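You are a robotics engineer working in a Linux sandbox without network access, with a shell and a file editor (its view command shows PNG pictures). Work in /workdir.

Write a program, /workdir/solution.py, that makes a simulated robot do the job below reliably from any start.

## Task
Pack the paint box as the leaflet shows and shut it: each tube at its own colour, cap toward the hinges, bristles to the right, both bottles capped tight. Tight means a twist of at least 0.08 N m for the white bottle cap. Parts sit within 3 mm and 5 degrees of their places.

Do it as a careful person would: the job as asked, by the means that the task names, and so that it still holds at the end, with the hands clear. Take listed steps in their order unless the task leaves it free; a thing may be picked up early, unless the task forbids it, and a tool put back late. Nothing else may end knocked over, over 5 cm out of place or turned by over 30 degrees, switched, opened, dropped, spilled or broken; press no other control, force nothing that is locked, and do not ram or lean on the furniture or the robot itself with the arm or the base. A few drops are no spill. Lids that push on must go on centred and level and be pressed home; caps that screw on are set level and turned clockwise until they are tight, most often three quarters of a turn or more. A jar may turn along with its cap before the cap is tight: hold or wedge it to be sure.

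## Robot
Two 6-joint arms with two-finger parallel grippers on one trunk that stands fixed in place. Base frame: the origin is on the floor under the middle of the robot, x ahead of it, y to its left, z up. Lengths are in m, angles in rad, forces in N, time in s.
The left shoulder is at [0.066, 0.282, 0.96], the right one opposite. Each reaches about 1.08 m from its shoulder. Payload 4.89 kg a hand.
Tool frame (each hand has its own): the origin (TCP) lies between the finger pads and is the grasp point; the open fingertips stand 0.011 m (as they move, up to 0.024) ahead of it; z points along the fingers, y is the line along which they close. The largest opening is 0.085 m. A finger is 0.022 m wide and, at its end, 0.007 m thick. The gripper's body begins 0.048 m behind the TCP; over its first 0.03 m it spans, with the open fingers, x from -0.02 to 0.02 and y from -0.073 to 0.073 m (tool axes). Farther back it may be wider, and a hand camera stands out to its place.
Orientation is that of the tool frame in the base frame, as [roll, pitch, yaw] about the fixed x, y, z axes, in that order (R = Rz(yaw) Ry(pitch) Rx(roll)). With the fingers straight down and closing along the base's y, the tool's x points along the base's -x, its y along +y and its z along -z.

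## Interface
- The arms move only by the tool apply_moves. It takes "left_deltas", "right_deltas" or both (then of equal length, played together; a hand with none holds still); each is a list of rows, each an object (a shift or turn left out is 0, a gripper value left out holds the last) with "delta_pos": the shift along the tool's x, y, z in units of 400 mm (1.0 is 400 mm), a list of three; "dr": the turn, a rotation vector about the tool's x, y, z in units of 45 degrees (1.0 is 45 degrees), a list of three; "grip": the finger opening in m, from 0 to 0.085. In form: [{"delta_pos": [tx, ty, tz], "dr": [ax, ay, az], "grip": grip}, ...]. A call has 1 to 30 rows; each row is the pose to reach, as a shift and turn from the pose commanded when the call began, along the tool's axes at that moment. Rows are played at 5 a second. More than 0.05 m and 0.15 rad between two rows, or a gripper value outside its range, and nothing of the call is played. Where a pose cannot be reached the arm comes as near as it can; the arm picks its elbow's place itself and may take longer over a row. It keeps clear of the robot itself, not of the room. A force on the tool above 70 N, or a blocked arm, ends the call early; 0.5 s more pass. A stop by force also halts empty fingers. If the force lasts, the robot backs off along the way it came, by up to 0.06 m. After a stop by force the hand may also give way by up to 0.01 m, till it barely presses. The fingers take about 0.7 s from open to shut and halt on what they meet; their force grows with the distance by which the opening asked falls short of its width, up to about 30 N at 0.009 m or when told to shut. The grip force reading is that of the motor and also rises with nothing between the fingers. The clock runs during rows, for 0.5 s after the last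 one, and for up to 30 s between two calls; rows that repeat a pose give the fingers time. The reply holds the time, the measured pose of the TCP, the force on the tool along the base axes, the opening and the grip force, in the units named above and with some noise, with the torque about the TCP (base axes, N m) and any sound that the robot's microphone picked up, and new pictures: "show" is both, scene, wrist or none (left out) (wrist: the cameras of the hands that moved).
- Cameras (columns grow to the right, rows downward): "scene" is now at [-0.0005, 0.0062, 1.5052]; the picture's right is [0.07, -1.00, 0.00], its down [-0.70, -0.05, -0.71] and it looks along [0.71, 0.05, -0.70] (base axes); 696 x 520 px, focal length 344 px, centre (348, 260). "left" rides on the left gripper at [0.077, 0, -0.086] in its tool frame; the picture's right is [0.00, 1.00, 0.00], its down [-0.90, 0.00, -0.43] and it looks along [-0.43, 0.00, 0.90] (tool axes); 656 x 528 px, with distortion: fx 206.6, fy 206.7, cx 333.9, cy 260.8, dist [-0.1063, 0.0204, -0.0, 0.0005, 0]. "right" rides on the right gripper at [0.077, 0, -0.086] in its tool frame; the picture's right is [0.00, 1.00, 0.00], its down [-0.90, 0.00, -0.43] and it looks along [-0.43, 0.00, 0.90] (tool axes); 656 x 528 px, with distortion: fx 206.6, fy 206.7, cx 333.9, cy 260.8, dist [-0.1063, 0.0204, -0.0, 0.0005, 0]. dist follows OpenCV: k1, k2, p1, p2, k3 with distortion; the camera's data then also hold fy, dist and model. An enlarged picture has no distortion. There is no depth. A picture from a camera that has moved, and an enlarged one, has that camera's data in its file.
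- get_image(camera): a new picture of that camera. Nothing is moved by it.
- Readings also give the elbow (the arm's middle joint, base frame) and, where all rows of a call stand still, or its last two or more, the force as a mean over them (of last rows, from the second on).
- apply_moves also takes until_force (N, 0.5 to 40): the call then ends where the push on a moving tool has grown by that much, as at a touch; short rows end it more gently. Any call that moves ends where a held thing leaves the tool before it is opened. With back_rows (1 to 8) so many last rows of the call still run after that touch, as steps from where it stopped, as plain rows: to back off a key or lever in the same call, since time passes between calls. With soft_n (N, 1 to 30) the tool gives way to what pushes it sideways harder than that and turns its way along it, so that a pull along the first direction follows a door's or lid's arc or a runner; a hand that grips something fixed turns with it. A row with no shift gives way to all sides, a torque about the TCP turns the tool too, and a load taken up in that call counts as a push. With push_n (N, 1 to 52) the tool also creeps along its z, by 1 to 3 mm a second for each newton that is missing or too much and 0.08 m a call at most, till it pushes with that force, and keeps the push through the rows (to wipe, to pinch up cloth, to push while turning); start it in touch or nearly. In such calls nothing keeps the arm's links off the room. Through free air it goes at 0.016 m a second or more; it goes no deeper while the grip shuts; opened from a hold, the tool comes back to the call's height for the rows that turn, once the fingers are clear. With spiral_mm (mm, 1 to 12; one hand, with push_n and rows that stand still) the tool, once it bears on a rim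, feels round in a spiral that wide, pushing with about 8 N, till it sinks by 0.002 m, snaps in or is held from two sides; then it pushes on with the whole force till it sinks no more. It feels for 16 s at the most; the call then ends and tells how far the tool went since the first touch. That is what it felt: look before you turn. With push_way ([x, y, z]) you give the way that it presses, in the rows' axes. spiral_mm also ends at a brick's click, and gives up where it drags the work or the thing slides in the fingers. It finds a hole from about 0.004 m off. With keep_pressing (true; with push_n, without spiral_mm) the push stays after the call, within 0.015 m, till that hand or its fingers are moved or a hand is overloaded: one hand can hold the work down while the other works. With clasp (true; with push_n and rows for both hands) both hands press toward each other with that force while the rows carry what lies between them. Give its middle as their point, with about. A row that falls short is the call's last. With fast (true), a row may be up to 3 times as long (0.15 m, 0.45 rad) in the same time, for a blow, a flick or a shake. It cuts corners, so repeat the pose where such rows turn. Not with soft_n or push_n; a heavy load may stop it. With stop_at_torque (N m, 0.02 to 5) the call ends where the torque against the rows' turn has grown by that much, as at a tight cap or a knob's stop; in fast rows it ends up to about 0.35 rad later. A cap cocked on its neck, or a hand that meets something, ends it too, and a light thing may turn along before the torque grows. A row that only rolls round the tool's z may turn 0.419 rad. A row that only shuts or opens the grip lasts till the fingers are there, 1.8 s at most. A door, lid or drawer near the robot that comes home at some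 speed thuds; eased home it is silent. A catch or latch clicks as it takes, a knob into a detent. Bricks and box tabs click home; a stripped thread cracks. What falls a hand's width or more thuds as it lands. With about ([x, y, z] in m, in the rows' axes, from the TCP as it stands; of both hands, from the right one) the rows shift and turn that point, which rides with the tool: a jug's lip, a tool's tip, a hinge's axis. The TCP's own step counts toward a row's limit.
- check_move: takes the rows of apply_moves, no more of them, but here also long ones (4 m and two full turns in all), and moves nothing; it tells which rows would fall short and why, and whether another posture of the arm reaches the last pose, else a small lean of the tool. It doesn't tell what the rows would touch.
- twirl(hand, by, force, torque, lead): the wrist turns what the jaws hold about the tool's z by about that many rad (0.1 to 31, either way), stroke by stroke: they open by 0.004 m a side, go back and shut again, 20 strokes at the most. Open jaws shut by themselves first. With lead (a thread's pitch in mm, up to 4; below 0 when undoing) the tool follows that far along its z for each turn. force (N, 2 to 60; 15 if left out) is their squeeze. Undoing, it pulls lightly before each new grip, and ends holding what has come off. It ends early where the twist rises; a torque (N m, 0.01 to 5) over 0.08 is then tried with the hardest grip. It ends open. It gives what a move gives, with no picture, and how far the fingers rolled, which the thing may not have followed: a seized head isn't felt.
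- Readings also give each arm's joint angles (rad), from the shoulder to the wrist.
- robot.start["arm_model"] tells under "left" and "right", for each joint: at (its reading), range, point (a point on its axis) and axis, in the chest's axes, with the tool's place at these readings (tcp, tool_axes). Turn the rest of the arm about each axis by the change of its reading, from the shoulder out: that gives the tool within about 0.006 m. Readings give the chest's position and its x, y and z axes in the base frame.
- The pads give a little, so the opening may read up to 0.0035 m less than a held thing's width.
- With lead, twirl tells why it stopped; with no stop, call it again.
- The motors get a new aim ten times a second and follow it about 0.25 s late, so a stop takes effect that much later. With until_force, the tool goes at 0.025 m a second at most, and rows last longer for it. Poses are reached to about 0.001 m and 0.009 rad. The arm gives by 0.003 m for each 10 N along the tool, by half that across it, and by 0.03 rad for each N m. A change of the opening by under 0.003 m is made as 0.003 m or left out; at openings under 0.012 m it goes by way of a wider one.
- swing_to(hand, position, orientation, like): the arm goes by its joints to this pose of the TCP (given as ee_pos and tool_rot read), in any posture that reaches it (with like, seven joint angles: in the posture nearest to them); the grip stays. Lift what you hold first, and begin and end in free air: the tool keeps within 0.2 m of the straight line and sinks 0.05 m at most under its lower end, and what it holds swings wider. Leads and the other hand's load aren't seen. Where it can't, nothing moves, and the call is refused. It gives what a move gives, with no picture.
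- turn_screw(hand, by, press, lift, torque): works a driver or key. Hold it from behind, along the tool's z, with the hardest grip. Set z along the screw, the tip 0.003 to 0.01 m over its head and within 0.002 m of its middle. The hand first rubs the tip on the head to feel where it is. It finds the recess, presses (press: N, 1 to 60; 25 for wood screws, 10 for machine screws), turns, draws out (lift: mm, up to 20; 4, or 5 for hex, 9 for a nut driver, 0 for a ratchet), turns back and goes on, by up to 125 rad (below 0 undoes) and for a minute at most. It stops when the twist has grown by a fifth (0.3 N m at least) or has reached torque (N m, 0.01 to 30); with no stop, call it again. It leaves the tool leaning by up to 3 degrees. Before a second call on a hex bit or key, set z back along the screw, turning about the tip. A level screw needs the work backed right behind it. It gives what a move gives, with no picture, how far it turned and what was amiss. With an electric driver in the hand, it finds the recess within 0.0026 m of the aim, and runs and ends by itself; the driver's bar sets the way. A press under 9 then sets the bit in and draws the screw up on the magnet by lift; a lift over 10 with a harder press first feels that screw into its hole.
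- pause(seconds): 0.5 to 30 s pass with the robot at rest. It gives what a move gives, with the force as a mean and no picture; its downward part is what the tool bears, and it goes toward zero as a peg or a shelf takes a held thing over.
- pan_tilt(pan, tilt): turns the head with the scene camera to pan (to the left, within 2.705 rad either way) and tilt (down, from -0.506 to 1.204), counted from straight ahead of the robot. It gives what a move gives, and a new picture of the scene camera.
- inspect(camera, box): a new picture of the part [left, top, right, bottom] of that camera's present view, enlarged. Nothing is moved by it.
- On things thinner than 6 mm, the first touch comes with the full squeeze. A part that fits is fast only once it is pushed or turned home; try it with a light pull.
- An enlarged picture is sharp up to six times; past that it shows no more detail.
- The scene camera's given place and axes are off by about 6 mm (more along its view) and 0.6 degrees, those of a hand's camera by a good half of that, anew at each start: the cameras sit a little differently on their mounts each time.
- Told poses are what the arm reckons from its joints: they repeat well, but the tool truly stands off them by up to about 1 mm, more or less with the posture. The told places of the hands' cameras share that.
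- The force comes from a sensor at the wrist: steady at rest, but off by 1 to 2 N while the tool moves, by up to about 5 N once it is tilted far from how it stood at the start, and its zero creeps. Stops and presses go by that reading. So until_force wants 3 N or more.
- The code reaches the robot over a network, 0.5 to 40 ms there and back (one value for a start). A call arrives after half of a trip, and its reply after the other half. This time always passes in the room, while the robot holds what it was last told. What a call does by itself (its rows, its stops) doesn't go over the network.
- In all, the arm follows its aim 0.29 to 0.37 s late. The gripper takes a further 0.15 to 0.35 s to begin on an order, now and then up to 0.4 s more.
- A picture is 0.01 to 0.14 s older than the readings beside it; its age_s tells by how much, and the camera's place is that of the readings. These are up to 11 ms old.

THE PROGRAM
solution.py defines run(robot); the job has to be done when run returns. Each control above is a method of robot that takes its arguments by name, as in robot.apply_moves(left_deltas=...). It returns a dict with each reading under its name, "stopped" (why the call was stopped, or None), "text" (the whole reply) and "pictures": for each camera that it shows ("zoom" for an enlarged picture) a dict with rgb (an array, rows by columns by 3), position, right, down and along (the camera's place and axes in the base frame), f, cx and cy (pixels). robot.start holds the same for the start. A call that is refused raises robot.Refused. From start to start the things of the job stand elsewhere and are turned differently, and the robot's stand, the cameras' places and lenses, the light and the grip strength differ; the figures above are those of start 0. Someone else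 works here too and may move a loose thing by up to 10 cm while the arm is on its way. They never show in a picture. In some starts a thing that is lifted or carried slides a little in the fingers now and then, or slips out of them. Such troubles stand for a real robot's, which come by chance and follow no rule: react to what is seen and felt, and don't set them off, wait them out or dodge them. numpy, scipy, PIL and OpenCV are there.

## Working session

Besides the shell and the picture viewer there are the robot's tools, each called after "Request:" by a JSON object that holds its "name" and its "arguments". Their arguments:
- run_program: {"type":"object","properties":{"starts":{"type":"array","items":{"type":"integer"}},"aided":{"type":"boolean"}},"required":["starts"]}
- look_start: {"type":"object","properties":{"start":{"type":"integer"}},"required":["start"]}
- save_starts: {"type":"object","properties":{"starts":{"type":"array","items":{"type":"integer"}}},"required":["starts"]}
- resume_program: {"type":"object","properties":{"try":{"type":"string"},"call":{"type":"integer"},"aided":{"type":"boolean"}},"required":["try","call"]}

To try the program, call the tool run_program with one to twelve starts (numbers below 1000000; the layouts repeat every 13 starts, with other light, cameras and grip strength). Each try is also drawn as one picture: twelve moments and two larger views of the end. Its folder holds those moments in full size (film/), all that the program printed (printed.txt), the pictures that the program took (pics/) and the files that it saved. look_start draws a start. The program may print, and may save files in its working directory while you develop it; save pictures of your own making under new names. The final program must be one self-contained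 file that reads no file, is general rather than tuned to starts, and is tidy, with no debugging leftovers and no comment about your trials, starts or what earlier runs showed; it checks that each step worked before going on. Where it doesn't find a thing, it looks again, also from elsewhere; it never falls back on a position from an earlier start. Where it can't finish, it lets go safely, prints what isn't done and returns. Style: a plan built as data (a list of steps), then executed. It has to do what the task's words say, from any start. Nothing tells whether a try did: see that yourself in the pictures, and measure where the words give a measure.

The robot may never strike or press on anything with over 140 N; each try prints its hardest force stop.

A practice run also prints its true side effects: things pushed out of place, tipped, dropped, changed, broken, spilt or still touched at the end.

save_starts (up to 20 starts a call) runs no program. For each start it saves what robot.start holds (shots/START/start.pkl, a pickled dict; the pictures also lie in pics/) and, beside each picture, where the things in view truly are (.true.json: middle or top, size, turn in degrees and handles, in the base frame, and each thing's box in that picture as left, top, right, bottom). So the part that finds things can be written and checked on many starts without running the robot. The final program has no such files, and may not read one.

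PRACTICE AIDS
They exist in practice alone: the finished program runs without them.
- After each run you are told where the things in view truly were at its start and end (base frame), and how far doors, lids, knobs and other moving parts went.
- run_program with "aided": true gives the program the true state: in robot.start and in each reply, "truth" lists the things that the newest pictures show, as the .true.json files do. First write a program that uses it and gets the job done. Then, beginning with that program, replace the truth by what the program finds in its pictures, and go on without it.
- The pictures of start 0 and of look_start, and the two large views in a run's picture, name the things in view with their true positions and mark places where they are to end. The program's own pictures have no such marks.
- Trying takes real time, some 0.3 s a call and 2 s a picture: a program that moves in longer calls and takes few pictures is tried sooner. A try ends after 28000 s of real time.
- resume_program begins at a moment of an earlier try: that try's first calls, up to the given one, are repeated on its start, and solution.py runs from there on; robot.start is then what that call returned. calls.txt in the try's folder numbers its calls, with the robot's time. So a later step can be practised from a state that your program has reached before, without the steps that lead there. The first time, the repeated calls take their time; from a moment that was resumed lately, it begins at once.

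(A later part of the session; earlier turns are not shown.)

```bash
cd /workdir && cat src/25_shapes.py && cat src/55_scene.py
```

```text
# ---------------------------------------------------------------------------------- the things

def bevelled(half, bevel, colour):
    """A block about the origin with its edges taken off."""
    return Solid([np.array(signs) * (np.array(half) - bevel * (np.arange(3) != axis))
                  for signs in itertools.product((-1, 1), repeat=3) for axis in range(3)], colour)


def wall(axis, colour, outer, inner, ends, sides=24):
    """A hollow cylinder, as staves."""
    rings = [ring(axis, at, radius, sides=sides) for at in ends for radius in (outer, inner)]
    return [Solid([points[i + k - 1] for points in rings for k in (0, 1)], colour) for i in range(sides)]


SLOTS = -126.9 + 36.25 * np.arange(8)
BAR_NOTCH, DIVIDER_GROOVE, RACKS, NOTCHES = 13.2, 10.55, (-125, -68), (-28, -54, -80)
SOCKETS, SOCKET_ROW = (40.4, 83.7, 129.5), -54


def box_shape():
    """The box without its lid: x runs to its right, y toward its hinges, z up from its underside."""
    solids = [block((-160, 160), (-102, 102), (0, 6), 'walnut'), block((-153, 153), (-14, -2), (6, 24), 'any')]
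    for side in (-1, 1):
        ends = (side * 146, side * 153)
        solids += [block((-160, 160), (side * 94, side * 102), (0, 38), 'walnut'),
                   block((side * 152.4, side * 160), (-102, 102), (0, 38), 'walnut'),
                   block(ends, (BAR_NOTCH - 14.5, BAR_NOTCH + 14.5), (18, 22.3), 'beech')]
        solids += [block(ends, (BAR_NOTCH + s * 6.5, BAR_NOTCH + s * 14.5), (18, 33), 'beech') for s in (-1, 1)]
        solids += [block((DIVIDER_GROOVE + side * 2.45, DIVIDER_GROOVE + side * 6.95), ys, (6, 30), 'beech')
                   for ys in ((-22, -14), (-94, -86))]
    solids += [block((x - 1.4, x + 1.4), (-2, 94), (6, 13.7), 'beech') for x in -145 + 36.25 * np.arange(9)]
    teeth = np.r_[-14, [y + s * 5.3 for y in NOTCHES for s in (1, -1)], -94].reshape(-1, 2)
    for x in RACKS:
        solids += [block((x - 4, x + 4), ys, (6, top), 'beech')
                   for ys, top in [((-94, -14), 26)] + [(ys, 31) for ys in teeth]]
    webs = np.r_[17.5, [x + s * 16.6 for x in SOCKETS for s in (-1, 1)], 153].reshape(-1, 2)
    solids += [block(xs, (-94, -14), (6, 18), 'beech') for xs in webs]
    solids += [block((17.5, 153), (SOCKET_ROW + s * 16.6, SOCKET_ROW + s * 40), (6, 18), 'beech') for s in (-1, 1)]
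    rim = ring(2, 0, 16.7)[:, :2]
    for a, b in zip(rim, np.roll(rim, 1, axis=0)):
        corners = a, b, a * 16.8 / np.abs(a).max(), b * 16.8 / np.abs(b).max()
        solids.append(Solid([(x + SOCKETS[0], y + SOCKET_ROW, z) for x, y in corners for z in (6, 18)], 'beech'))
    return Shape(solids)


def hinged(angle):
    """The lid's pose on the box."""
    return shift(0, 0.1043, 0.038) @ turn('x', -angle)


def lid_shape():
    """The lid with its tab, from the middle of its hinges."""
    solids = [block((-160, 160), (-206.3, -2.3), (28, 34), 'walnut'), block((-20, 20), (-220.3, -206.3), (12.7, 15.8), 'any')]
    solids += [block((-160, 160), ys, (0.3, 34), 'walnut') for ys in ((-206.3, -198.3), (-10.3, -2.3))]
    return Shape(solids + [block(xs, (-206.3, -2.3), (0.3, 34), 'walnut') for xs in ((-160, -152), (152, 160))])


def tube_shape():
    """A paint tube, with its cap toward y."""
    def at(y):
        part = (y + 41) / 68.1
        return y, 14.6 - 4.6 * part, 0.6 + 9.4 * part

    return Shape([block((-14.6, 14.6), (-43.9, -41), (-0.6, 0.6), 'any'), lathe(1, 'paint', at(-41), at(-23.1)),
                  lathe(1, 'label', at(-23.1), at(-9.8)), lathe(1, 'paint', at(-9.8), at(27.1)),
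                  lathe(1, 'any', (27.1, 10), (32.1, 4.1)), lathe(1, 'black', (32.1, 6.3), (42.8, 5.7))], 1.5 * MM)


def bottle_shape():
    body = [(i * half, j * half, z) for half, z in ((15, -25), (16, -24), (16, 8.2), (13.1, 12.8))
            for i in (-1, 1) for j in (-1, 1)]
    return Shape([Solid(body, 'amber'), lathe(2, 'amber', (12.8, 8.1), (22.7, 8.1), (25, 6.1)),
                  lathe(2, 'white', (24, 6.1), (25.05, 6.1)), block((-12.1, 12.1), (-16.05, 16.05), (-10.5, 2.5), 'label'),
                  block((-16.05, 16.05), (-12.1, 12.1), (-10.5, 2.5), 'label')], 1.5 * MM)


def brush_shape():
    """A brush, with its bristles toward x."""
    return Shape([lathe(0, 'black', (-72.5, 2.1), (-54.6, 4.3), (14, 4.3)), lathe(0, 'any', (14, 4.3), (56.8, 5.6, 2.1)),
                  lathe(0, 'bristle', (56.8, 5.6, 2.1), (72.5, 6, 0.8))], 1.5 * MM)


def dipper_shape():
    return Shape(wall(2, 'steel', 16, 14.6, (-13, 15)) + [lathe(2, 'steel', (-15, 14), (-14.4, 15.4), (-13, 16))], 1.5 * MM)


def cap_shape():
    return Shape(wall(2, 'white', 12.5, 9, (-7.1, 5)) + [lathe(2, 'white', (5, 12.5), (5.9, 12.5), (6.75, 12.15), (7.1, 11.3))], 1.5 * MM)


def bench_shape():
    """The table and what belongs on it or stands round it, from the middle of the mat's top."""
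    solids = [block((-429, 429), (-159, 159), (-12, 0)), block((-610, 610), (-265, 520), (-60, -12)),
              block((-900, -628), (-900, 900), (-100, 900)), block((-520, -150), (210, 380), (-12, 265)),
              block((-105, 150), (185, 480), (-12, 25))]
    solids += [block((395 + side * 2.5, 395 + side * 11), (64.5, 104.5), (0, 10)) for side in (-1, 1)]
    solids += [block((x - 4, x + 4), (-137, -34), (0, 17)) for x in (255, 316)]
    return Shape(solids, spacing=5 * MM)


class Kind:
    """A sort of thing: its shape, how it can lie on a table, and the turns that leave it the same.

    Each lie is an orientation with the number of like headings in a full turn (0 if it is round).
    """

    def __init__(self, name, shape, lies, twins=(), grips=()):
        self.name, self.shape, self.grips = name, shape, grips
        self.twins = [np.eye(4), *twins]
        self.lies = [(shift(z=-apply(T, shape.corners)[:, 2].min()) @ T, fold) for T, fold in lies]
        self.radius = np.linalg.norm(shape.corners, axis=1).max()
        self.round = lies[0][1] == 0
        self.axis = 2 if self.round else np.ptp(shape.corners, axis=0).argmax()


def from_the_side(width, length, depth, at=0):
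    """Grips on a lying jar: across it, or by its two ends."""
    leans = range(-60, 61, 10)
    return [grip for way in (LEVEL, turn('z', np.pi)) for grip in
            pinch((0, 0, at), width, depth, ON_SIDE @ way, leans, cost=0.3)
            + pinch((0, 0, 0), length, depth, ON_SIDE @ ACROSS @ way, leans, cost=1)]


TABLE_TOP, MAT_TOP = 0.740, 0.752
TABLE_CORNERS = (0.48, -0.72), (1.16, 0.72)
LEVEL, ON_SIDE, OVERTURNED = np.eye(4), turn('y', 90 * DEG), turn('x', 180 * DEG)
ROLLED, ACROSS = turn('x', 90 * DEG), turn('z', 90 * DEG)
HALF_TURNS = [turn(axis, np.pi) for axis in 'xyz']
SPINS = [turn('z', k * 30 * DEG) for k in range(1, 12)]

BENCH, LID, STAND = bench_shape(), lid_shape(), shift(0.395, 0.0845, 0.015)
BACKDROP, FIXTURES, REST = Shape(BENCH.solids[3:5], spacing=1), Shape(BENCH.solids[5:]), Shape(BENCH.solids[7:])
MAT = Kind('mat', Shape([block((-429, 429), (-159, 159), (-12, 0), 'mat')], 4 * MM), [(LEVEL, 2)])
BOX = Kind('box', box_shape(), [(LEVEL, 1)])
RESTING_TUBE = turn('x', 7.9 * DEG)
TUBE = Kind('tube', tube_shape(), [(RESTING_TUBE, 1)], HALF_TURNS[1:2], [
    grip for way in (90, -90) for depth, step, cost in ((4.5, 5, 0), (2, 10, 2)) for grip in pinch(
        (0, 25, 0), 21.5, depth, inv(RESTING_TUBE) @ turn('z', way * DEG), range(-50, 51, step), (0, -10, 10, -20, 20), cost)])
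BAR = Kind('keeper bar', Shape([bevelled((151, 6, 7), 1.1, 'beech')]), [(LEVEL, 2), (ROLLED, 2)], HALF_TURNS, [
    *[grip for x, cost in ((-32, 0), (32, 1), (-80, 2), (80, 2)) for frame, width in ((LEVEL, 12), (ROLLED, 14)) for depth in (4.5, 3, 1.5)
      for grip in pinch((x, 0, 0), width, depth, frame, range(-30, 31, 10), cost=cost + 1.5 - depth / 3)],
    *[grip for frame, width in ((LEVEL, 13), (ROLLED, 14.5)) for up in (0, 1, 2)
      for grip in pinch((-32, 0, 0), width, 2.5, frame @ shift(z=up * MM), (0,), (-20, -17, -14, -7, 7, 14, 17, 20), 11 + up / 2)]])
DIVIDER = Kind('divider', Shape([bevelled((2, 39.5, 15), 0.8, 'beech')]), [(LEVEL, 2), (ON_SIDE, 2)], HALF_TURNS, [
    *pinch((0, 0, 6), 4, 6, ACROSS), *pinch((0, 24, 6), 4, 6, ACROSS, cost=1), *pinch((0, -24, 6), 4, 6, ACROSS, cost=1),
    *[grip for y in (-22, 22) for grip in pinch((0, y, 0), 30, 1.5, ON_SIDE @ ACROSS, (-10, 0, 10), cost=1)]])
DIPPER = Kind('dipper', dipper_shape(), [(LEVEL, 0), (OVERTURNED, 0), (ON_SIDE, 1)], SPINS, [
    *pinch((0, 0, 7), 32, 7), *pinch((0, 0, -7), 32, 7, OVERTURNED), *from_the_side(32, 30, 7)])
BOTTLE = Kind('bottle', bottle_shape(), [(LEVEL, 4), (ON_SIDE, 1)], SPINS[2::3], [
    *pinch((0, 0, 0), 32, 8), *from_the_side(32, 50, 7, at=-6),
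    *[grip for way in (0, 45) for grip in pinch((0, 0, 19), 16.2, 4.5, turn('z', way * DEG), range(-40, 41, 10), cost=1.5)]])
CAP = Kind('cap', cap_shape(), [(LEVEL, 0), (OVERTURNED, 0), (ON_SIDE, 1)], SPINS, [
    *pinch((0, 0, 0), 25, 5), *pinch((0, 0, 0), 25, 5, OVERTURNED), *from_the_side(25, 14.2, 5)])
BRUSH = Kind('brush', brush_shape(), [(LEVEL, 1)], HALF_TURNS[:1], [
    grip for way in (0, 180) for depth, cost in ((6, 0), (3, 0.7)) for grip in
    pinch((-16, 0, 0), 8.6, depth, turn('z', way * DEG), range(-50, 51, 10), (0, -12, 12, -24, 24), cost)])


# ---------------------------------------------------------------------------------- what is where

# How far a pose may be off, along and about three axes, before it is fitted to pictures.
ANYHOW = [6 * MM, 6 * MM, 6 * MM, 15 * DEG, 15 * DEG, 10 * DEG]
RESTING = [3 * MM, 3 * MM, 1.5 * MM, 2 * DEG, 2 * DEG, 5 * DEG]
LYING = [3 * MM, 3 * MM, 0.25 * MM, 0.05 * DEG, 0.05 * DEG, 5 * DEG]
FLAT = [3 * MM, 3 * MM, 1 * MM, 0.03 * DEG, 0.03 * DEG, 1 * DEG]
GRIPPED = [1 * MM, 1 * MM, 0.25 * MM, 0.3 * DEG, 0.1 * DEG, 0.3 * DEG]
SLID = [8 * MM, 1 * MM, 8 * MM, 0.5 * DEG, 15 * DEG, 0.5 * DEG]
HINGED = [1 * MM, 1 * MM, 1 * MM, 10 * DEG, 0.2 * DEG, 0.2 * DEG]
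SEEN, LID_OPEN = 0.36, 95 * DEG


class Part:
    def __init__(self, kind, paint='paint'):
        self.kind, self.shape, self.paint = kind, kind.shape, paint
        self.pose, self.last_seen, self.searches, self.tried = None, None, 0, []
        self.name = kind.name if paint == 'paint' else f'{paint} {kind.name}'

    def corners(self, T=None):
        return apply(self.pose if T is None else T, self.shape.corners)

    def failures(self, tool):
        """How often a try at this part with about this pose of the tool has gone wrong."""
        return sum(np.all(np.less(gap(tool, T), (0.008, 8 * DEG))) for T in self.tried)

    def lose(self):
        self.pose, self.last_seen = None, self.pose


class Scene:
    """The poses of the bench, the box and the parts, as last seen."""

    def __init__(self):
        self.bench = self.box = None
        self.lid, self.mirages = LID_OPEN, []
        self.tubes = {paint: Part(TUBE, paint) for paint in PAINTS}
        self.bottles, self.caps, self.brushes = ([Part(kind) for _ in range(count)]
                                                 for kind, count in ((BOTTLE, 2), (CAP, 2), (BRUSH, 3)))
        self.bar, self.divider, self.dipper = Part(BAR), Part(DIVIDER), Part(DIPPER)
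        self.parts = [*self.tubes.values(), *self.bottles, *self.brushes, *self.caps, self.bar, self.divider, self.dipper]

    def case(self, box=None):
        box = self.box if box is None else box
        return [(BOX.shape, box), (LID, box @ hinged(self.lid))]

    def loose(self, *but):
        return [(part.shape, part.pose) for part in self.parts if part.pose is not None and part not in but]

    def things(self, *but):
        return [(BENCH, self.bench)] + self.case() + self.loose(*but)

    def within(self, frame, places, half, middle=(0, 0)):
        """Which places lie over a rectangle of a frame."""
        return np.all(np.abs((places[..., :2] - frame[:2, 3]) @ frame[:2, :2] - middle) < half, axis=-1)

    def in_box(self, T):
        return self.within(self.box, T[:3, 3], (0.16, 0.102)) and T[2, 3] < MAT_TOP + 0.065

    def move_box(self, box):
        """The box is now here, and so is what lies in it."""
        for part in self.parts:
            if part.pose is not None and self.in_box(part.pose):
                part.pose = box @ inv(self.box) @ part.pose
        self.box = box

    def find_bench(self, views):
        views = [view.among(self.case()) for view in views]
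        found = Chart(views, *TABLE_CORNERS, 5 * MM).search(MAT, TABLE_TOP, 3)
        mats = [T @ turn('z', np.pi * (T[1, 0] > 0)) for _, T in found]
        mats = [fit(views, MAT.shape, likeliest(views, MAT.shape, T, T, BOX_SPANS), FLAT, 3 * MM) for T in mats]
        mats = [T for T in mats if grade(views, MAT.shape, T) > SEEN]
        if not mats:
            raise Trouble('the mat is not in sight')
        self.bench = levelled(max(mats, key=lambda T: grade(views, MAT.shape, T)), MAT_TOP)

    def find_box(self, views):
        found = Chart(views, *TABLE_CORNERS, 5 * MM).search(BOX, MAT_TOP, 3)
        if not found:
            raise Trouble('the box is not in sight')
        boxes = [fit(views, BOX.shape, T, FLAT, 8 * MM) for _, T in found]
        self.move_box(levelled(max(boxes, key=lambda T: grade(views, BOX.shape, T)), MAT_TOP))

    def refit_box(self, views):
        """Follow the box by a small shift; tells whether it was still there."""
        def fitted(T):
            T = fit(views, BOX.shape, T, FLAT, 3 * MM)
            return support(views, BOX.shape, T), T

        views, level = [view.among(self.case()[1:] + self.loose()) for view in views], levelled(self.box, MAT_TOP)
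        mark, box = fitted(level)
        if mark < 0.55:
            mark, box = max((mark, box), fitted(likeliest(views, BOX.shape, level, level, BOX_SPANS)), key=lambda pair: pair[0])
        if mark > 0.4:
            self.move_box(box)
        return mark > 0.4

    def refit_lid(self, views):
        """Find how far the lid is open: about as far as was thought, or else it has fallen shut or back."""
        lids = [fit(views, LID, self.box @ hinged(angle), HINGED, 8 * MM, self.box[:3, :3]) for angle in (self.lid, 0, LID_OPEN)]
        self.lid = -six_of(inv(self.box) @ max(lids, key=lambda T: support(views, LID, T)))[3]

    def squared(self, kind, T):
        """The pose of a round thing or a brush, spun about its axis so that its y lies level or along the bench."""
        if kind is BRUSH:
            return T @ turn('x', np.arctan2(-T[2, 1], T[2, 2]))
        if not kind.round:
            return T
        y = np.cross(UP, T[:3, 2]) if np.hypot(*T[:2, 2]) > 0.1 else np.cross(T[:3, 2], self.bench[:3, 0])
        return pose(T[:3, 3], np.stack([np.cross(unit(y), T[:3, 2]), unit(y), T[:3, 2]], axis=1))

    def laid(self, kind, T):
        """The pose nearest to T at which a thing lies flat, and on the mat or the table if it is close to one."""
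        T = self.squared(kind, T)
        resting, twin = max(((lie, twin) for lie, _ in kind.lies for twin in kind.twins),
                            key=lambda pair: pair[0][2, :3] @ (T @ pair[1])[2, :3])
        foot = T @ twin @ inv(resting)
        height = min((MAT_TOP, TABLE_TOP), key=lambda level: abs(level - foot[2, 3]))
        height = height if abs(height - foot[2, 3]) < 4 * MM else foot[2, 3]
        flat = levelled(foot, height) @ resting
        return pose((*T[:2, 3], flat[2, 3]), flat[:3, :3])

    def grade(self, views, part, T, known=()):
        return grade(views, part.shape, T, part.paint, known)

    def clear_views(self, views, part):
        return [view.among(self.case() + self.loose(part) + [(FIXTURES, self.bench)]) for view in views]

    def nearby(self, views, part, T, doubt):
        """The pose of a part that is within a few mm of T."""
        T = likeliest(views, part.shape, T, pose(T[:3, 3]), [8 * MM, 8 * MM, 0, 0, 0, 5 * DEG * (not part.kind.round)])
        return fit(views, part.shape, T, doubt, 1.5 * MM)

    def settled(self, views, part, T):
        """The grade and pose of a part that is about at T. It lies flat unless the views speak against that."""
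        def best_fit(T):
            fits = [self.nearby(views, part, self.laid(part.kind, T), LYING), fit(views, part.shape, T, ANYHOW, 4 * MM),
                    fit(views, part.shape, self.nearby(views, part, T, RESTING), ANYHOW, 2 * MM)]
            return fits[np.argmax([self.grade(views, part, U) * trust for U, trust in zip(fits, (1, 0.86, 0.86))])]

        views = self.clear_views(views, part)
        T = best_fit(T)
        if part.kind is DIPPER or part.kind is CAP and not self.in_box(T):
            T = max((T, best_fit(T @ OVERTURNED)), key=lambda U: explained(views, part.shape, U))
        return self.grade(views, part, T), self.squared(part.kind, T)

    def chart(self, views, low, high, *but):
        """A map of a piece of the table, without what is known to be there already."""
        chart = Chart(views, low, high, 2 * MM)
        chart.blank_out(self.case() + self.loose(*but) + [(BACKDROP, self.bench)])
        return chart

    def candidates(self, chart, part, count=1):
        """Where things like this part seem to lie on the table, with their grades, the best first."""
        def on_mat(places):
            return self.within(self.bench, places, (0.445, 0.175))

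        def on_table(places):
            return self.within(self.bench, places, (0.59, 0.35), (0, 0.095)) & ~self.within(self.bench, places, (0.42, 0.15))

        levels = [(MAT_TOP, on_mat), (TABLE_TOP, on_table)] + [(MAT_TOP + 0.012, on_mat)] * (part.kind is BRUSH)
        found = [pair for height, allowed in levels for pair in chart.search(part.kind, height, count + 10, allowed)]
        found = sorted(found, key=lambda pair: -pair[0])[:2 * count + 14]
        return self.borne_out(chart.views, part, found + [(1.0, self.bench @ STAND)] * (part.kind is DIVIDER), RESTING)

    def best_way_round(self, views, part, T):
        """A round thing on its side looks much the same after a quarter turn; this tells which way it lies."""
        ways = [pose(T[:3, 3], turn('z', quarters * np.pi / 2)[:3, :3] @ T[:3, :3]) for quarters in range(4 if abs(T[2, 2]) < 0.5 else 1)]
        return max((self.nearby(views, part, way, LYING) for way in ways), key=lambda U: support(views, part.shape, U))

    def borne_out(self, views, part, found, doubt):
        """Fit and grade the poses that a search has found, and leave out those at which other things are."""
        views, graded, kept = self.clear_views(views, part), [], []
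        others = self.case() + self.loose(part) + [(FIXTURES, self.bench), (MAT.shape, self.bench)]
        known = [outlines(view, others) for view in views]
        for score, T in found:
            T = self.best_way_round(views, part, T) if part.kind.round else T
            T = fit(views, part.shape, T, doubt, 3 * MM)
            flat = self.laid(part.kind, T)
            T = flat if abs(flat[2, 3] - T[2, 3]) < 2 * MM and flat[2, :3] @ self.squared(part.kind, T)[2, :3] > np.cos(4 * DEG) else T
            trust = score ** 0.2 * (1 if self.within(self.bench, T[:3, 3], (0.445, 0.175)) else 0.8)
            trust *= 0.6 ** sum(kind is part.kind and gap(T, U)[0] < 0.015 for kind, U in self.mirages)
            trust *= 0.8 if part.kind.round and T[2, 2] < 0.5 else 1
            if any(room(part.shape, shift(z=up) @ T, self.things(part)[1:], 0, -2.5 * MM) > -2.5 * MM for up in (0, 2 * MM)):
                graded.append((self.grade(views, part, T, known), trust, self.squared(part.kind, T)))
        for mark, _, T in sorted(graded, key=lambda entry: -entry[0] * entry[1]):
            if room(part.shape, T, [(part.shape, U) for _, U in kept]) > 1 * MM:
                kept.append((mark, T))
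        return kept

    def find_near(self, views, part, place):
        """Find a part that has fallen or been moved, on the table or on any level of the box."""
        chart = Chart(views, place[:2] - 0.14 - part.kind.radius, place[:2] + 0.14 + part.kind.radius, 2 * MM)
        chart.blank_out([(BACKDROP, self.bench)])
        found = [pair for height in MAT_TOP + np.array([-12, 0, 6, 12, 18, 26, 34]) * MM
                 for pair in chart.search(part.kind, height, 6)]
        known = [other.pose for other in self.parts if other.kind is part.kind and other.pose is not None]
        found = [(score, T) for score, T in found if all(gap(T, U)[0] > 0.008 for U in known)]
        graded = self.borne_out(views, part, sorted(found, key=lambda pair: -pair[0])[:30], ANYHOW)
        part.pose = next((T for mark, T in graded if mark > SEEN), None)

    def find_parts(self, views):
        """Find all parts whose places are not known, the plainest kinds first."""
        chart = self.chart(views, *TABLE_CORNERS)
        for kind in (TUBE, BOTTLE, BRUSH, CAP, BAR, DIVIDER, DIPPER):
            missing = [part for part in self.parts if part.kind is kind and part.pose is None]
            if not missing:
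                continue
            poses = [T for mark, T in self.candidates(chart, Part(kind), len(missing))[:len(missing)] if mark > 0.2]
            if kind is TUBE and poses:
                paints = name_paints([self.paint_of(views, T) for T in poses], [part.paint for part in missing])
                missing = [self.tubes[paint] for paint in paints]
            for part, T in zip(missing, poses):
                part.pose = T
            chart.blank_out([(kind.shape, T) for T in poses] + [(REST, self.bench)] * (kind is BRUSH))

    def paint_of(self, views, T):
        seen, names = map(np.concatenate, zip(*[surface_tints(view.among(self.case()), TUBE.shape, T) for view in views]))
        return np.median(seen[names == 'paint'], axis=0)
```

```bash
cd /workdir && cat src/30_vision.py src/35_search.py
```

```text
# ---------------------------------------------------------------------------------- pictures

def tints(rgb):
    """Colours as brightness, red over green and green over blue, all as logarithms."""
    return np.log(rgb.astype(np.float32) + 10) @ np.float32([[0.35, 1, 0], [0.45, -1, 1], [0.2, 0, -1]])


def grey_of(views):
    """How a camera shows grey, told by its views of the table, on which little is less red or yellow than the mat."""
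    seen = np.vstack([view.tints.reshape(-1, 3) for view in views])
    return np.float32([np.median(seen[:, 0]) + 0.14, *np.percentile(seen[:, 1:], 12, axis=0)])


class View:
    """An enlarged picture with its camera, that camera's grey, and what hides things in it."""

    def __init__(self, picture, camera, screens=(), grey=None):
        self.rgb, self.camera, self.screens, self.grey = picture['rgb'], camera, list(screens), grey
        self.f, self.centre = picture['f'], np.array([picture['cx'], picture['cy']]) - 0.5
        self.size = np.array(self.rgb.shape[1::-1])
        self.tints = tints(cv2.GaussianBlur(self.rgb, (0, 0), 0.8))
        self.tones = cv2.GaussianBlur(np.sqrt(self.rgb.astype(np.float32) + 4), (0, 0), 0.9)

    def project(self, points, camera=None):
        local = apply(inv(self.camera if camera is None else camera), points)
        return local[..., :2] / np.maximum(local[..., 2:], 1e-3) * self.f + self.centre

    def rays(self, pixels):
        flat = (np.asarray(pixels, float) - self.centre) / self.f
        return np.concatenate([flat, np.ones_like(flat[..., :1])], axis=-1) @ self.camera[:3, :3].T

    def lift(self, pixels, height):
        """Where the rays through these pixels come down to a height."""
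        rays = self.rays(pixels)
        return self.camera[:3, 3] + rays * (height - self.camera[2, 3]) / np.minimum(rays[..., 2:], -1e-3)

    def inside(self, pixels, border=3):
        return np.all((pixels > border) & (pixels < self.size - 1 - border), axis=-1)

    def among(self, things):
        """The same view, with these shapes as further screens."""
        view = copy.copy(self)
        view.screens = self.screens + list(things)
        return view

    def open_to(self, points):
        """Which points are in the picture and behind none of its screens."""
        free = self.inside(self.project(points))
        for shape, T in self.screens:
            if free.any():
                eye = apply(inv(T), self.camera[:3, 3])
                free[free] = shape.cast(eye, apply(inv(T), points[free]) - eye)[0] > 0.997
        return free

    def uncovered(self, things):
        """A mask of the picture that is 0 on and just round these shapes, and 1 elsewhere."""
        mask = np.ones(self.rgb.shape[:2], np.float32)
        for shape, T in things:
            for solid in shape.solids:
                corners = np.clip(self.project(apply(T, solid.corners)), -9000, 9000)
                cv2.fillConvexPoly(mask, cv2.convexHull(np.int32(corners.round())), 0)
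        return cv2.erode(mask, np.ones((5, 5)))


def sample(image, pixels):
    pixels = pixels.astype(np.float32)
    return cv2.remap(image, pixels[..., 0], pixels[..., 1], cv2.INTER_LINEAR, borderMode=cv2.BORDER_REPLICATE)


def outline(view, shape, T, most=1200):
    """The edge points of a shape that should show in a view: their indices, pixels, normals in the picture and worth.

    A crease is worth less than a silhouette, and nothing if it is too close to one to be told from it.
    """
    eye = apply(inv(T), view.camera[:3, 3])
    rays = shape.points - eye
    face_a, face_b = np.sum(rays * shape.side_a, axis=1) < 0, np.sum(rays * shape.side_b, axis=1) < 0
    index = np.flatnonzero((face_a != face_b) | (face_a & shape.crease))
    index = index[view.inside(view.project(apply(T, shape.points[index])))]
    index = index[::1 + len(index) // (3 * most)]
    if len(index) == 0:
        return index, np.zeros((0, 2)), np.zeros((0, 2)), np.zeros(0)
    rays, across = rays[index], unit(np.cross(rays[index], shape.tangents[index]))
    length = np.linalg.norm(rays, axis=1)
    beside = [rays + across * step for size in (0.25 * MM, 3.5 * length[:, None] / view.f) for step in (size, -size)]
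    reach, which, normal = (np.stack(np.split(found, 4)) for found in shape.cast(eye, np.vstack(beside)))
    depth = (np.minimum(reach[:2], 9) - 1) * length
    colours = np.array([solid.colour for solid in shape.solids] + ['nothing'])[which]
    crease = (colours[0] != colours[1]) | (np.sum(normal[0] * normal[1], axis=1) < 0.88)
    silhouette = np.abs(depth[0] - depth[1]) > 3 * MM
    keep = (depth.min(0) > -2.5 * MM) & (depth.max(0) > -0.6 * MM) & (silhouette | crease & (which.min(0) >= 0))
    if keep.any():
        keep[keep] = view.open_to(apply(T, shape.points[index[keep]]))
    index = index[keep]
    pixels = view.project(apply(T, shape.points[index]))
    along = unit(view.project(apply(T, shape.points[index] + shape.tangents[index] * MM)) - pixels)
    return index, pixels, along[:, ::-1] * (1, -1), np.where(silhouette, 1.0, 0.6)[keep]


def evened(shape, index, worth):
    """The worth of edge points, raised for those that run in a direction in which few do."""
    ways = np.abs(shape.tangents[index]).argmax(1)
    return worth / np.sqrt(np.bincount(ways, worth)[ways])


def match(view, shape, T, reach):
    """Pair a shape's edge points with the nearest clear edges of a view, up to `reach` m away."""
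    index, pixels, normals, worth = outline(view, shape, T)
    if len(index) == 0:
        return index, pixels, normals, worth, worth
    depth = apply(inv(view.camera) @ T, shape.points[index])[:, 2]
    span = max(2.5, reach * view.f / np.median(depth))
    steps = np.arange(-np.ceil(span) - 2, np.ceil(span) + 3)
    line = pixels[:, None] + steps[:, None] * normals[:, None]
    aside = normals[:, None, ::-1] * (1.5, -1.5)
    tones = (sample(view.tones, line) + sample(view.tones, line + aside) + sample(view.tones, line - aside)) / 3
    slope = np.linalg.norm(tones[:, 2:] - tones[:, :-2], axis=2) / 2
    peak = (slope[:, 1:-1] >= slope[:, :-2]) & (slope[:, 1:-1] > slope[:, 2:])
    merit = peak * np.sqrt(slope[:, 1:-1]) * np.exp(-0.7 * (steps[2:-2] / span) ** 2)
    best, rows = merit.argmax(1) + 1, np.arange(len(index))
    before, top, after = (slope[rows, best + k] for k in (-1, 0, 1))
    offset = steps[best + 1] + np.clip(0.5 * (before - after) / np.minimum(before - 2 * top + after, -1e-6), -1, 1)
    strength = top ** 2 / (top ** 2 + 0.25 ** 2) * (merit.max(1) > 0)
    return index, pixels + offset[:, None] * normals, normals, worth, strength


def likeliest(views, shape, T, frame, spans, faint=1):
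    """The pose near T at which a shape's outline meets the most edges, within spans along and about a frame's axes.

    An edge counts half where its squared contrast is `faint`.
    """
    lever = np.linalg.norm(apply(inv(frame) @ T, shape.corners), axis=1).max()
    steps = np.repeat([0.6 * MM, 0.8 * MM / lever], 3)
    counts = np.minimum(np.array(spans) // steps, 16 if np.count_nonzero(spans) > 2 else 90).astype(int)
    grid = np.array(list(itertools.product(*[np.linspace(-1, 1, 2 * count + 1) * (count > 0) for count in counts])))
    turns, shifts = Rotation.from_rotvec(grid[:, 3:] * spans[3:]).as_matrix(), grid[:, None, :3] * spans[:3]
    score = np.zeros(len(grid))
    for view in views:
        index, _, normals, worth = outline(view, shape, T)
        if len(index):
            worth, few = evened(shape, index, worth), slice(None, None, 1 + len(index) // 160)
            points = apply(inv(frame) @ T, shape.points[index[few]])
            across = normals[few] * max(1.0, 0.4 * MM * view.f / gap(view.camera, T)[0])
            for rows in np.array_split(np.arange(len(grid)), 1 + len(grid) // 500):
                pixels = view.project(points @ turns[rows].transpose(0, 2, 1) + shifts[rows], inv(frame) @ view.camera)
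                rise = sample(view.tones, pixels + across) - sample(view.tones, pixels - across)
                rise = np.einsum('ijk,ijk->ij', rise, rise)
                score[rows] += rise / (rise + faint) @ worth[few]
    best = np.argmax(score * (1 - 0.06 * np.sum(grid ** 2, axis=1)) - 1e-9 * np.abs(grid).sum(1))
    return frame @ nudge(grid[best] * spans) @ inv(frame) @ T


def sight_planes(view, shape, T, reach):
    """A shape's edge points, the planes through the camera and the edges seen near them, and their weights."""
    index, pixels, normals, worth, strength = match(view, shape, T, reach)
    planes = unit(np.c_[normals, -np.sum(normals * (pixels - view.centre), axis=1) / view.f])
    return shape.points[index], planes, worth * strength


def robust_step(slopes, misses, weights, reach, x, doubt):
    """One Gauss-Newton step that pays little heed to edges far off, with x held to zero within its doubt."""
    weights = weights / (1 + (misses / (0.5 * reach)) ** 2) ** 2 / (0.6 * MM) ** 2
    stiffness = slopes.T @ (slopes * weights[:, None]) + np.diag(np.square(doubt, dtype=float) ** -1)
    return x - np.linalg.solve(stiffness, slopes.T @ (misses * weights) + x / np.square(doubt))


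def fit(views, shape, T, doubt, reach, axes=np.eye(3)):
    """The pose near T at which a shape's outline lies on the views' edges.

    doubt tells how far T may be off along and about the given axes; edges are first sought within reach.
    """
    anchor = pose(T[:3, 3], axes)
    local, x = inv(anchor) @ T, np.zeros(6)
    for reach in np.geomspace(reach, 0.6 * MM, 2 + int(np.log(reach / (0.6 * MM)) / 0.45)):
        points, planes, levels, weights = [], [], [], []
        for view in views:
            seen, normals, weight = sight_planes(view, shape, anchor @ nudge(x) @ local, reach)
            camera = inv(anchor) @ view.camera
            points.append(apply(local, seen))
            planes.append(normals @ camera[:3, :3].T)
            levels.append(planes[-1] @ camera[:3, 3])
            weights.append(weight)
        points, planes, levels, weights = map(np.concatenate, (points, planes, levels, weights))
        for _ in range(4):
            moved = apply(nudge(x), points)
            slopes = np.c_[planes, np.cross(moved - x[:3], planes)]
            x = robust_step(slopes, np.sum(moved * planes, axis=1) - levels, weights, reach, x, doubt)
    return anchor @ nudge(x) @ local


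BOX_SPANS = [20 * MM, 20 * MM, 0, 0, 0, 2.5 * DEG]


def calibrate(views, pads, box):
    """Where a camera sits on its hand, from its views of the box and one of the finger pads."""
    fingers = pad_shape(pads.opening)
    sights = [(view, BOX.shape, 0.1, 0.01) for view in views] + [(pads, fingers, 1.0, 0.0015)]
    doubt = np.r_[0.02, 0.02, 0.001, 0.001, 0.001, 0.1, 0.004, 0.004, 0.007, 0.007, 0.007, 0.007]

    def placed(view, x):
        return view.tool if view is pads else box @ nudge(x[:6])

    def misses(x):
        return np.concatenate([np.sum(apply(inv(view.tool @ MOUNT @ nudge(x[6:])) @ placed(view, x), points) * planes, axis=1)
                               for view, points, planes, _ in pairs])

    offsets = np.mgrid[-4:5:4, -4:5:4, -12:13:4].reshape(3, -1).T * MM @ MOUNT[:3, :3].T
    trials = [fit([pads], fingers, pads.tool @ shift(*offset), [0.005] * 3 + [1e-5] * 3, 2.5 * MM) for offset in offsets]
    seeming = max(trials, key=lambda T: support([pads], fingers, T))
    x = np.r_[np.zeros(6), six_of(inv(MOUNT) @ inv(seeming) @ pads.tool @ MOUNT)]
    for view in views:
        view.camera = view.tool @ MOUNT @ nudge(x[6:])
    box = likeliest(views, BOX.shape, box, box, BOX_SPANS)
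    for reach in np.array([5, 4, 3, 2.5, 2, 1.5, 1, 0.7, 0.6]) * MM:
        pairs = []
        for view, shape, worth, farthest in sights:
            view.camera = view.tool @ MOUNT @ nudge(x[6:])
            points, planes, weights = sight_planes(view, shape, placed(view, x), min(reach, farthest))
            pairs.append((view, points, planes, weights * worth))
        for _ in range(3):
            now = misses(x)
            slopes = np.stack([(misses(x + 1e-6 * way) - now) / 1e-6 for way in np.eye(12)], axis=1)
            x = robust_step(slopes, now, np.concatenate([pair[3] for pair in pairs]), reach, x, doubt)
    return MOUNT @ nudge(x[6:])


def surface_tints(view, shape, T, most=400):
    """The colours that a view shows on a shape's faces, with the names of the colours due there."""
    pixels = view.project(apply(T, shape.corners))
    low, high = np.maximum(pixels.min(0), 0), np.minimum(pixels.max(0), view.size)
    if np.any(high <= low):
        return np.zeros((0, 3)), np.zeros(0, str)
    step = max(1.0, np.sqrt(np.prod(high - low) / (4 * most)))
    pixels = np.mgrid[low[0]:high[0]:step, low[1]:high[1]:step].reshape(2, -1).T
    eye, rays = view.camera[:3, 3], view.rays(pixels)
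    reach, which, normal = shape.cast(apply(inv(T), eye), rays @ T[:3, :3])
    keep = (which >= 0) & (np.sum(normal * unit(rays @ T[:3, :3]), axis=1) < -0.35)
    keep[keep] = view.open_to(eye + rays[keep] * reach[keep, None])
    columns, rows = pixels[keep].round().astype(int).T
    names = np.array([solid.colour for solid in shape.solids])[which[keep]]
    outward = np.sum(normal[keep] * apply(inv(T), eye + rays[keep] * reach[keep, None]), axis=1) > 0
    return view.tints[rows, columns] - view.grey, np.where((names == 'steel') & outward, 'mirror', names)


def edges_borne(views, shape, T, known=()):
    """The worth of each edge point that a shape should show at a pose, and from 0 to 1 how well the views show it.

    Points that fall on the outlines of known things tell nothing, and are left out.
    """
    borne = []
    for view, others in itertools.zip_longest(views, known):
        index, pixels, normals, worth, strength = match(view, shape, T, 0.6 * MM)
        points = apply(T, shape.points[index])
        miss, scale = np.linalg.norm(view.project(points) - pixels, axis=1), view.f / gap(view.camera, T)[0]
        strength = strength / (1 + (miss / max(0.9, 0.45 * MM * scale)) ** 4)
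        telling = np.ones(len(index), bool)
        if others is not None:
            apart = (view.project(points)[:, None] - others[0]) / scale
            telling = ~np.any((np.abs(normals @ others[1].T) > 0.9) & (np.linalg.norm(apart, axis=2) < 3.5 * MM)
                              & (np.abs(np.sum(apart * others[1], axis=2)) < 1.5 * MM), axis=1)
        borne.append((index[telling], worth[telling], strength[telling]))
    return map(np.concatenate, zip(*borne))


def outlines(view, things):
    """The pixels and normals of the edges that these things should show in a view."""
    return [np.vstack(column) for column in zip(*[outline(view, shape, T)[1:3] for shape, T in things])]


def support(views, shape, T, known=()):
    """From 0 to 1, how well the views show a shape's edges at a pose."""
    index, worth, strength = edges_borne(views, shape, T, known)
    worth = evened(shape, index, worth) if len(index) else worth
    return worth @ strength / (worth.sum() + 1.5)


def explained(views, shape, T):
    """How many of the views' edges a shape explains at a pose, bold ones twice, less a fine for those that are not there."""
    _, worth, strength = edges_borne(views, shape, T)
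    return worth @ (strength + strength / (6 - 5 * strength) - 0.6)


# ---------------------------------------------------------------------------------- finding things

PAINTS = {'white': (0.42, 0.03, 0.02), 'yellow': (0.05, 0.17, 1.14), 'ochre': (0, 0.28, 0.5),
          'orange': (-0.24, 0.76, 0.48), 'crimson': (-0.34, 0.78, -0.1), 'violet': (-0.36, 0.34, -0.55),
          'blue': (-0.5, -0.42, -0.48), 'umber': (-0.55, 0.25, 0.16)}
TINTS = {**PAINTS, 'mat': (-0.1, 0, 0), 'label': (0.1, 0.06, 0.07), 'black': (-1.0, 0.04, 0.01),
         'amber': (-0.75, 0.49, 0.53), 'beech': (-0.15, 0.23, 0.28), 'walnut': (-0.65, 0.27, 0.17),
         'bristle': (0.05, 0.14, 0.2), 'steel': (-0.2, 0.06, 0.08)}
EITHER = {'paint': list(PAINTS), 'mirror': ['steel', 'beech']}
SHADOWS = np.float32([(0, 0, 0), (-0.45, 0.03, 0.03), (-0.85, 0.08, 0.08)])


def likeness(seen, colour):
    """From 0 to 1, how well tints (counted from grey) agree with a named colour."""
    if colour in EITHER:
        return np.max([likeness(seen, name) for name in EITHER[colour]], axis=0)
    due = np.float32(TINTS[colour])
    slack = np.r_[0.55 if colour in ('steel', 'label', 'beech') else 0.4, 0.07 + 0.3 * np.abs(due[1:])].astype(np.float32)
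    return 1 / (1 + 0.5 * np.sum(((seen - due) / slack) ** 2, axis=-1) ** 2 / 2)


def grade(views, shape, T, paint='paint', known=()):
    """From 0 to 1, how well the views bear out a shape at a pose: by its edges, and by its colours."""
    agreement = {}
    for view in views:
        seen, names = surface_tints(view, shape, T)
        shadows = SHADOWS if gap(view.camera, T)[0] < 0.24 else SHADOWS[:1]
        for name in set(names) - {'any'}:
            alike = likeness(seen[names == name] - shadows[:, None], paint if name == 'paint' else name)
            agreement.setdefault(name, []).extend(alike.max(0))
    if not agreement:
        return 0.0
    colour = np.average([np.mean(a) for a in agreement.values()], weights=[len(a) ** 0.5 for a in agreement.values()])
    return support(views, shape, T, known) * min(1.0, colour / 0.7)


@functools.lru_cache(maxsize=None)
def stencil(kind, lie):
    """What a thing shows from above: edge points with their directions, and face points with their colours."""
    T = kind.lies[lie][0]
    blank = {'rgb': np.zeros((500, 500, 3), np.uint8), 'f': 240 * 3 / kind.radius, 'cx': 250, 'cy': 250}
    view = View(blank, pose((0, 0, 3)) @ turn('x', np.pi))
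    index, _, normals, _ = outline(view, kind.shape, T)
    edges, angles = apply(T, kind.shape.points[index]), np.arctan2(-normals[:, 1], normals[:, 0])
    rays = view.rays(np.mgrid[0:500:4, 0:500:4].reshape(2, -1).T)
    reach, which, _ = kind.shape.cast(apply(inv(T), view.camera[:3, 3]), rays @ T[:3, :3])
    names = np.array([solid.colour for solid in kind.shape.solids] + ['any'])[which]
    faces = []
    for name in sorted(set(names) - {'any'}):
        points = view.camera[:3, 3] + rays[names == name] * reach[names == name, None]
        faces += [(points[i], name) for i in np.linspace(0, len(points) - 1, 16).astype(int)[2:-2]]
    groups = [np.flatnonzero((np.cos(2 * angles) > 0) == way) for way in (True, False)]
    share = (110 if kind is BOX else 44) / sum(len(group) ** 0.5 for group in groups)
    chosen = np.concatenate([group[scattered(edges[group], share * len(group) ** 0.5)] for group in groups])
    return edges[chosen], angles[chosen], faces


def scattered(points, count):
    """The indices of so many points that lie far apart."""
    chosen, nearest = [], np.full(len(points), np.inf)
    while len(chosen) < min(count, len(points)):
        chosen.append(int(nearest.argmax()))
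        nearest = np.minimum(nearest, np.linalg.norm(points - points[chosen[-1]], axis=1))
    return chosen


class Chart:
    """Views laid flat over a part of the table, as maps of their edges and colours at any height."""

    def __init__(self, views, low, high, cell, level=MAT_TOP + 3 * MM):
        self.views, self.low, self.cell, self.level = views, np.array(low), cell, level
        self.size = np.ceil((np.array(high) - low) / cell).astype(int)
        self.flats, self.maps = [self.flatten(view) for view in views], {}

    def flatten(self, view):
        """A view's layers at twice the chart's fineness, cut down to the piece that it covers."""
        def project(step, start=(0, 0), stop=2 * self.size):
            cells = np.mgrid[start[0]:stop[0]:step, start[1]:stop[1]:step].transpose(1, 2, 0)
            points = np.dstack([self.low + cells * self.cell / 2, np.full(cells.shape[:2], self.level)])
            return cells, view.project(points).astype(np.float32)

        cells, pixels = project(8)
        covered = cells[view.inside(pixels, -20)] if view.inside(pixels, -20).any() else cells[0, :1]
        start = np.maximum(covered.min(0) - 8, 0)
        pixels = project(1, start, np.minimum(covered.max(0) + 8, 2 * self.size))[1]
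        blur = 0.2 * self.cell * view.f / (view.camera[2, 3] - self.level)
        tones = sample(cv2.GaussianBlur(2 * view.tones - view.tones.mean(2, keepdims=True), (0, 0), blur), pixels)
        dx, dy = (cv2.Sobel(tones, -1, *order, scale=1 / 8) for order in ((0, 1), (1, 0)))
        xx, xy, yy = (np.sum(a * b, axis=2) for a, b in ((dx, dx), (dx, dy), (dy, dy)))
        slopes = [np.sqrt(np.maximum(xx * c * c + 2 * xy * c * s + yy * s * s, 0))
                  for c, s in np.float32([(np.cos(a), np.sin(a)) for a in np.arange(8) * np.pi / 8])]
        layers = {'tints': sample(view.tints, pixels) - view.grey, 'pixels': pixels, 'start': start,
                  'seen': view.inside(pixels, 1) * sample(view.uncovered(view.screens), pixels)}
        crest, square = xx + yy, np.ones((3, 3))
        crest = crest > 0.7 * cv2.dilate(crest, square)
        for way in range(8):
            clear = crest * np.maximum(slopes[way] - 1.3 * slopes[way - 4], 0) ** 2
            layers[way] = np.uint8(255 * cv2.blur(cv2.dilate(clear / (clear + 0.12), square), (3, 3)))
        return layers

    def blank_out(self, things):
        """Leave out of later searches what these shapes cover."""
        for view, layers in zip(self.views, self.flats):
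            layers['seen'] *= sample(view.uncovered(things), layers['pixels'])
        self.maps = {}

    def map(self, what, height):
        """How strongly each cell shows an edge in one of eight directions, or a named colour, as 0 to 255."""
        step = round((height - self.level) / (2 * self.cell))
        if (what, step) not in self.maps:
            total, seen = 0, 0
            for view, layers in zip(self.views, self.flats):
                if what not in layers:
                    layers[what] = np.uint8(255 * likeness(layers['tints'], what))
                above = view.camera[2, 3] - self.level
                scale = above / (above - step * 2 * self.cell)
                foot = (view.camera[:2, 3] - self.low) * 2 / self.cell * (1 - scale) - layers['start']
                warp = np.array([[2 * scale, 0, foot[1]], [0, 2 * scale, foot[0]]])
                strength, inside = (cv2.warpAffine(layers[name], warp, self.size[::-1], flags=cv2.WARP_INVERSE_MAP | 1)
                                    for name in (what, 'seen'))
                total, seen = total + strength * inside, seen + inside
            self.maps[what, step] = np.uint8(total / np.maximum(seen, 1))
        return self.maps[what, step]

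    def gather(self, marks, T):
        """For each cell, the mean of the maps under a thing's marks if it stood there."""
        total = np.zeros(self.size, np.uint16)
        points = apply(T, [point for point, _ in marks])
        for (i, j), height, (_, what) in zip(np.round(points[:, :2] / self.cell).astype(int), points[:, 2], marks):
            rows, columns = self.size - (abs(i), abs(j))
            if rows > 0 and columns > 0:
                total[max(-i, 0):, max(-j, 0):][:rows, :columns] += self.map(what, height)[max(i, 0):, max(j, 0):][:rows, :columns]
        return total * np.float32(1 / 255 / len(marks))

    def search(self, kind, height, most, allowed=None):
        """The likeliest poses of a kind of thing that stands on a level at that height, with their scores.

        allowed tells for an array of places whether the thing's middle may be there.
        """
        found, places = [], self.low + self.cell * np.mgrid[:self.size[0], :self.size[1]].transpose(1, 2, 0)
        for lie, (resting, fold) in enumerate(kind.lies):
            edges, angles, faces = stencil(kind, lie)
            count = int(np.ceil(2 * np.pi / fold * kind.radius / (1.5 * self.cell))) if fold else 1
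            best, yaws = np.zeros(self.size, np.float32), np.zeros(self.size, np.float32)
            for yaw in np.arange(count) * 2 * np.pi / max(fold, 1) / count:
                T = shift(z=height) @ turn('z', yaw)
                ways = np.round((angles + yaw) / (np.pi / 8)).astype(int) % 8
                score = self.gather(list(zip(edges, ways.tolist())), T) * self.gather(faces, T)
                np.putmask(yaws, score > best, yaw)
                np.maximum(best, score, out=best)
            if allowed:
                best *= allowed(places)
            peaks = np.argwhere((best == cv2.dilate(best, np.ones((15, 15)))) & (best > 0.03))
            found += [(best[i, j], pose((*places[i, j], height)) @ turn('z', yaws[i, j]) @ resting)
                      for i, j in peaks[np.argsort(-best[tuple(peaks.T)])[:most]]]
        return sorted(found, key=lambda pair: -pair[0])


def name_paints(seen, paints):
    """Which of the paints each of these tints is, no paint twice."""
    distances = np.linalg.norm((np.array(seen)[:, None] - [PAINTS[paint] for paint in paints]) * (0.4, 1, 1), axis=2)
    return [paints[index] for index in linear_sum_assignment(distances ** 2)[1]]
```

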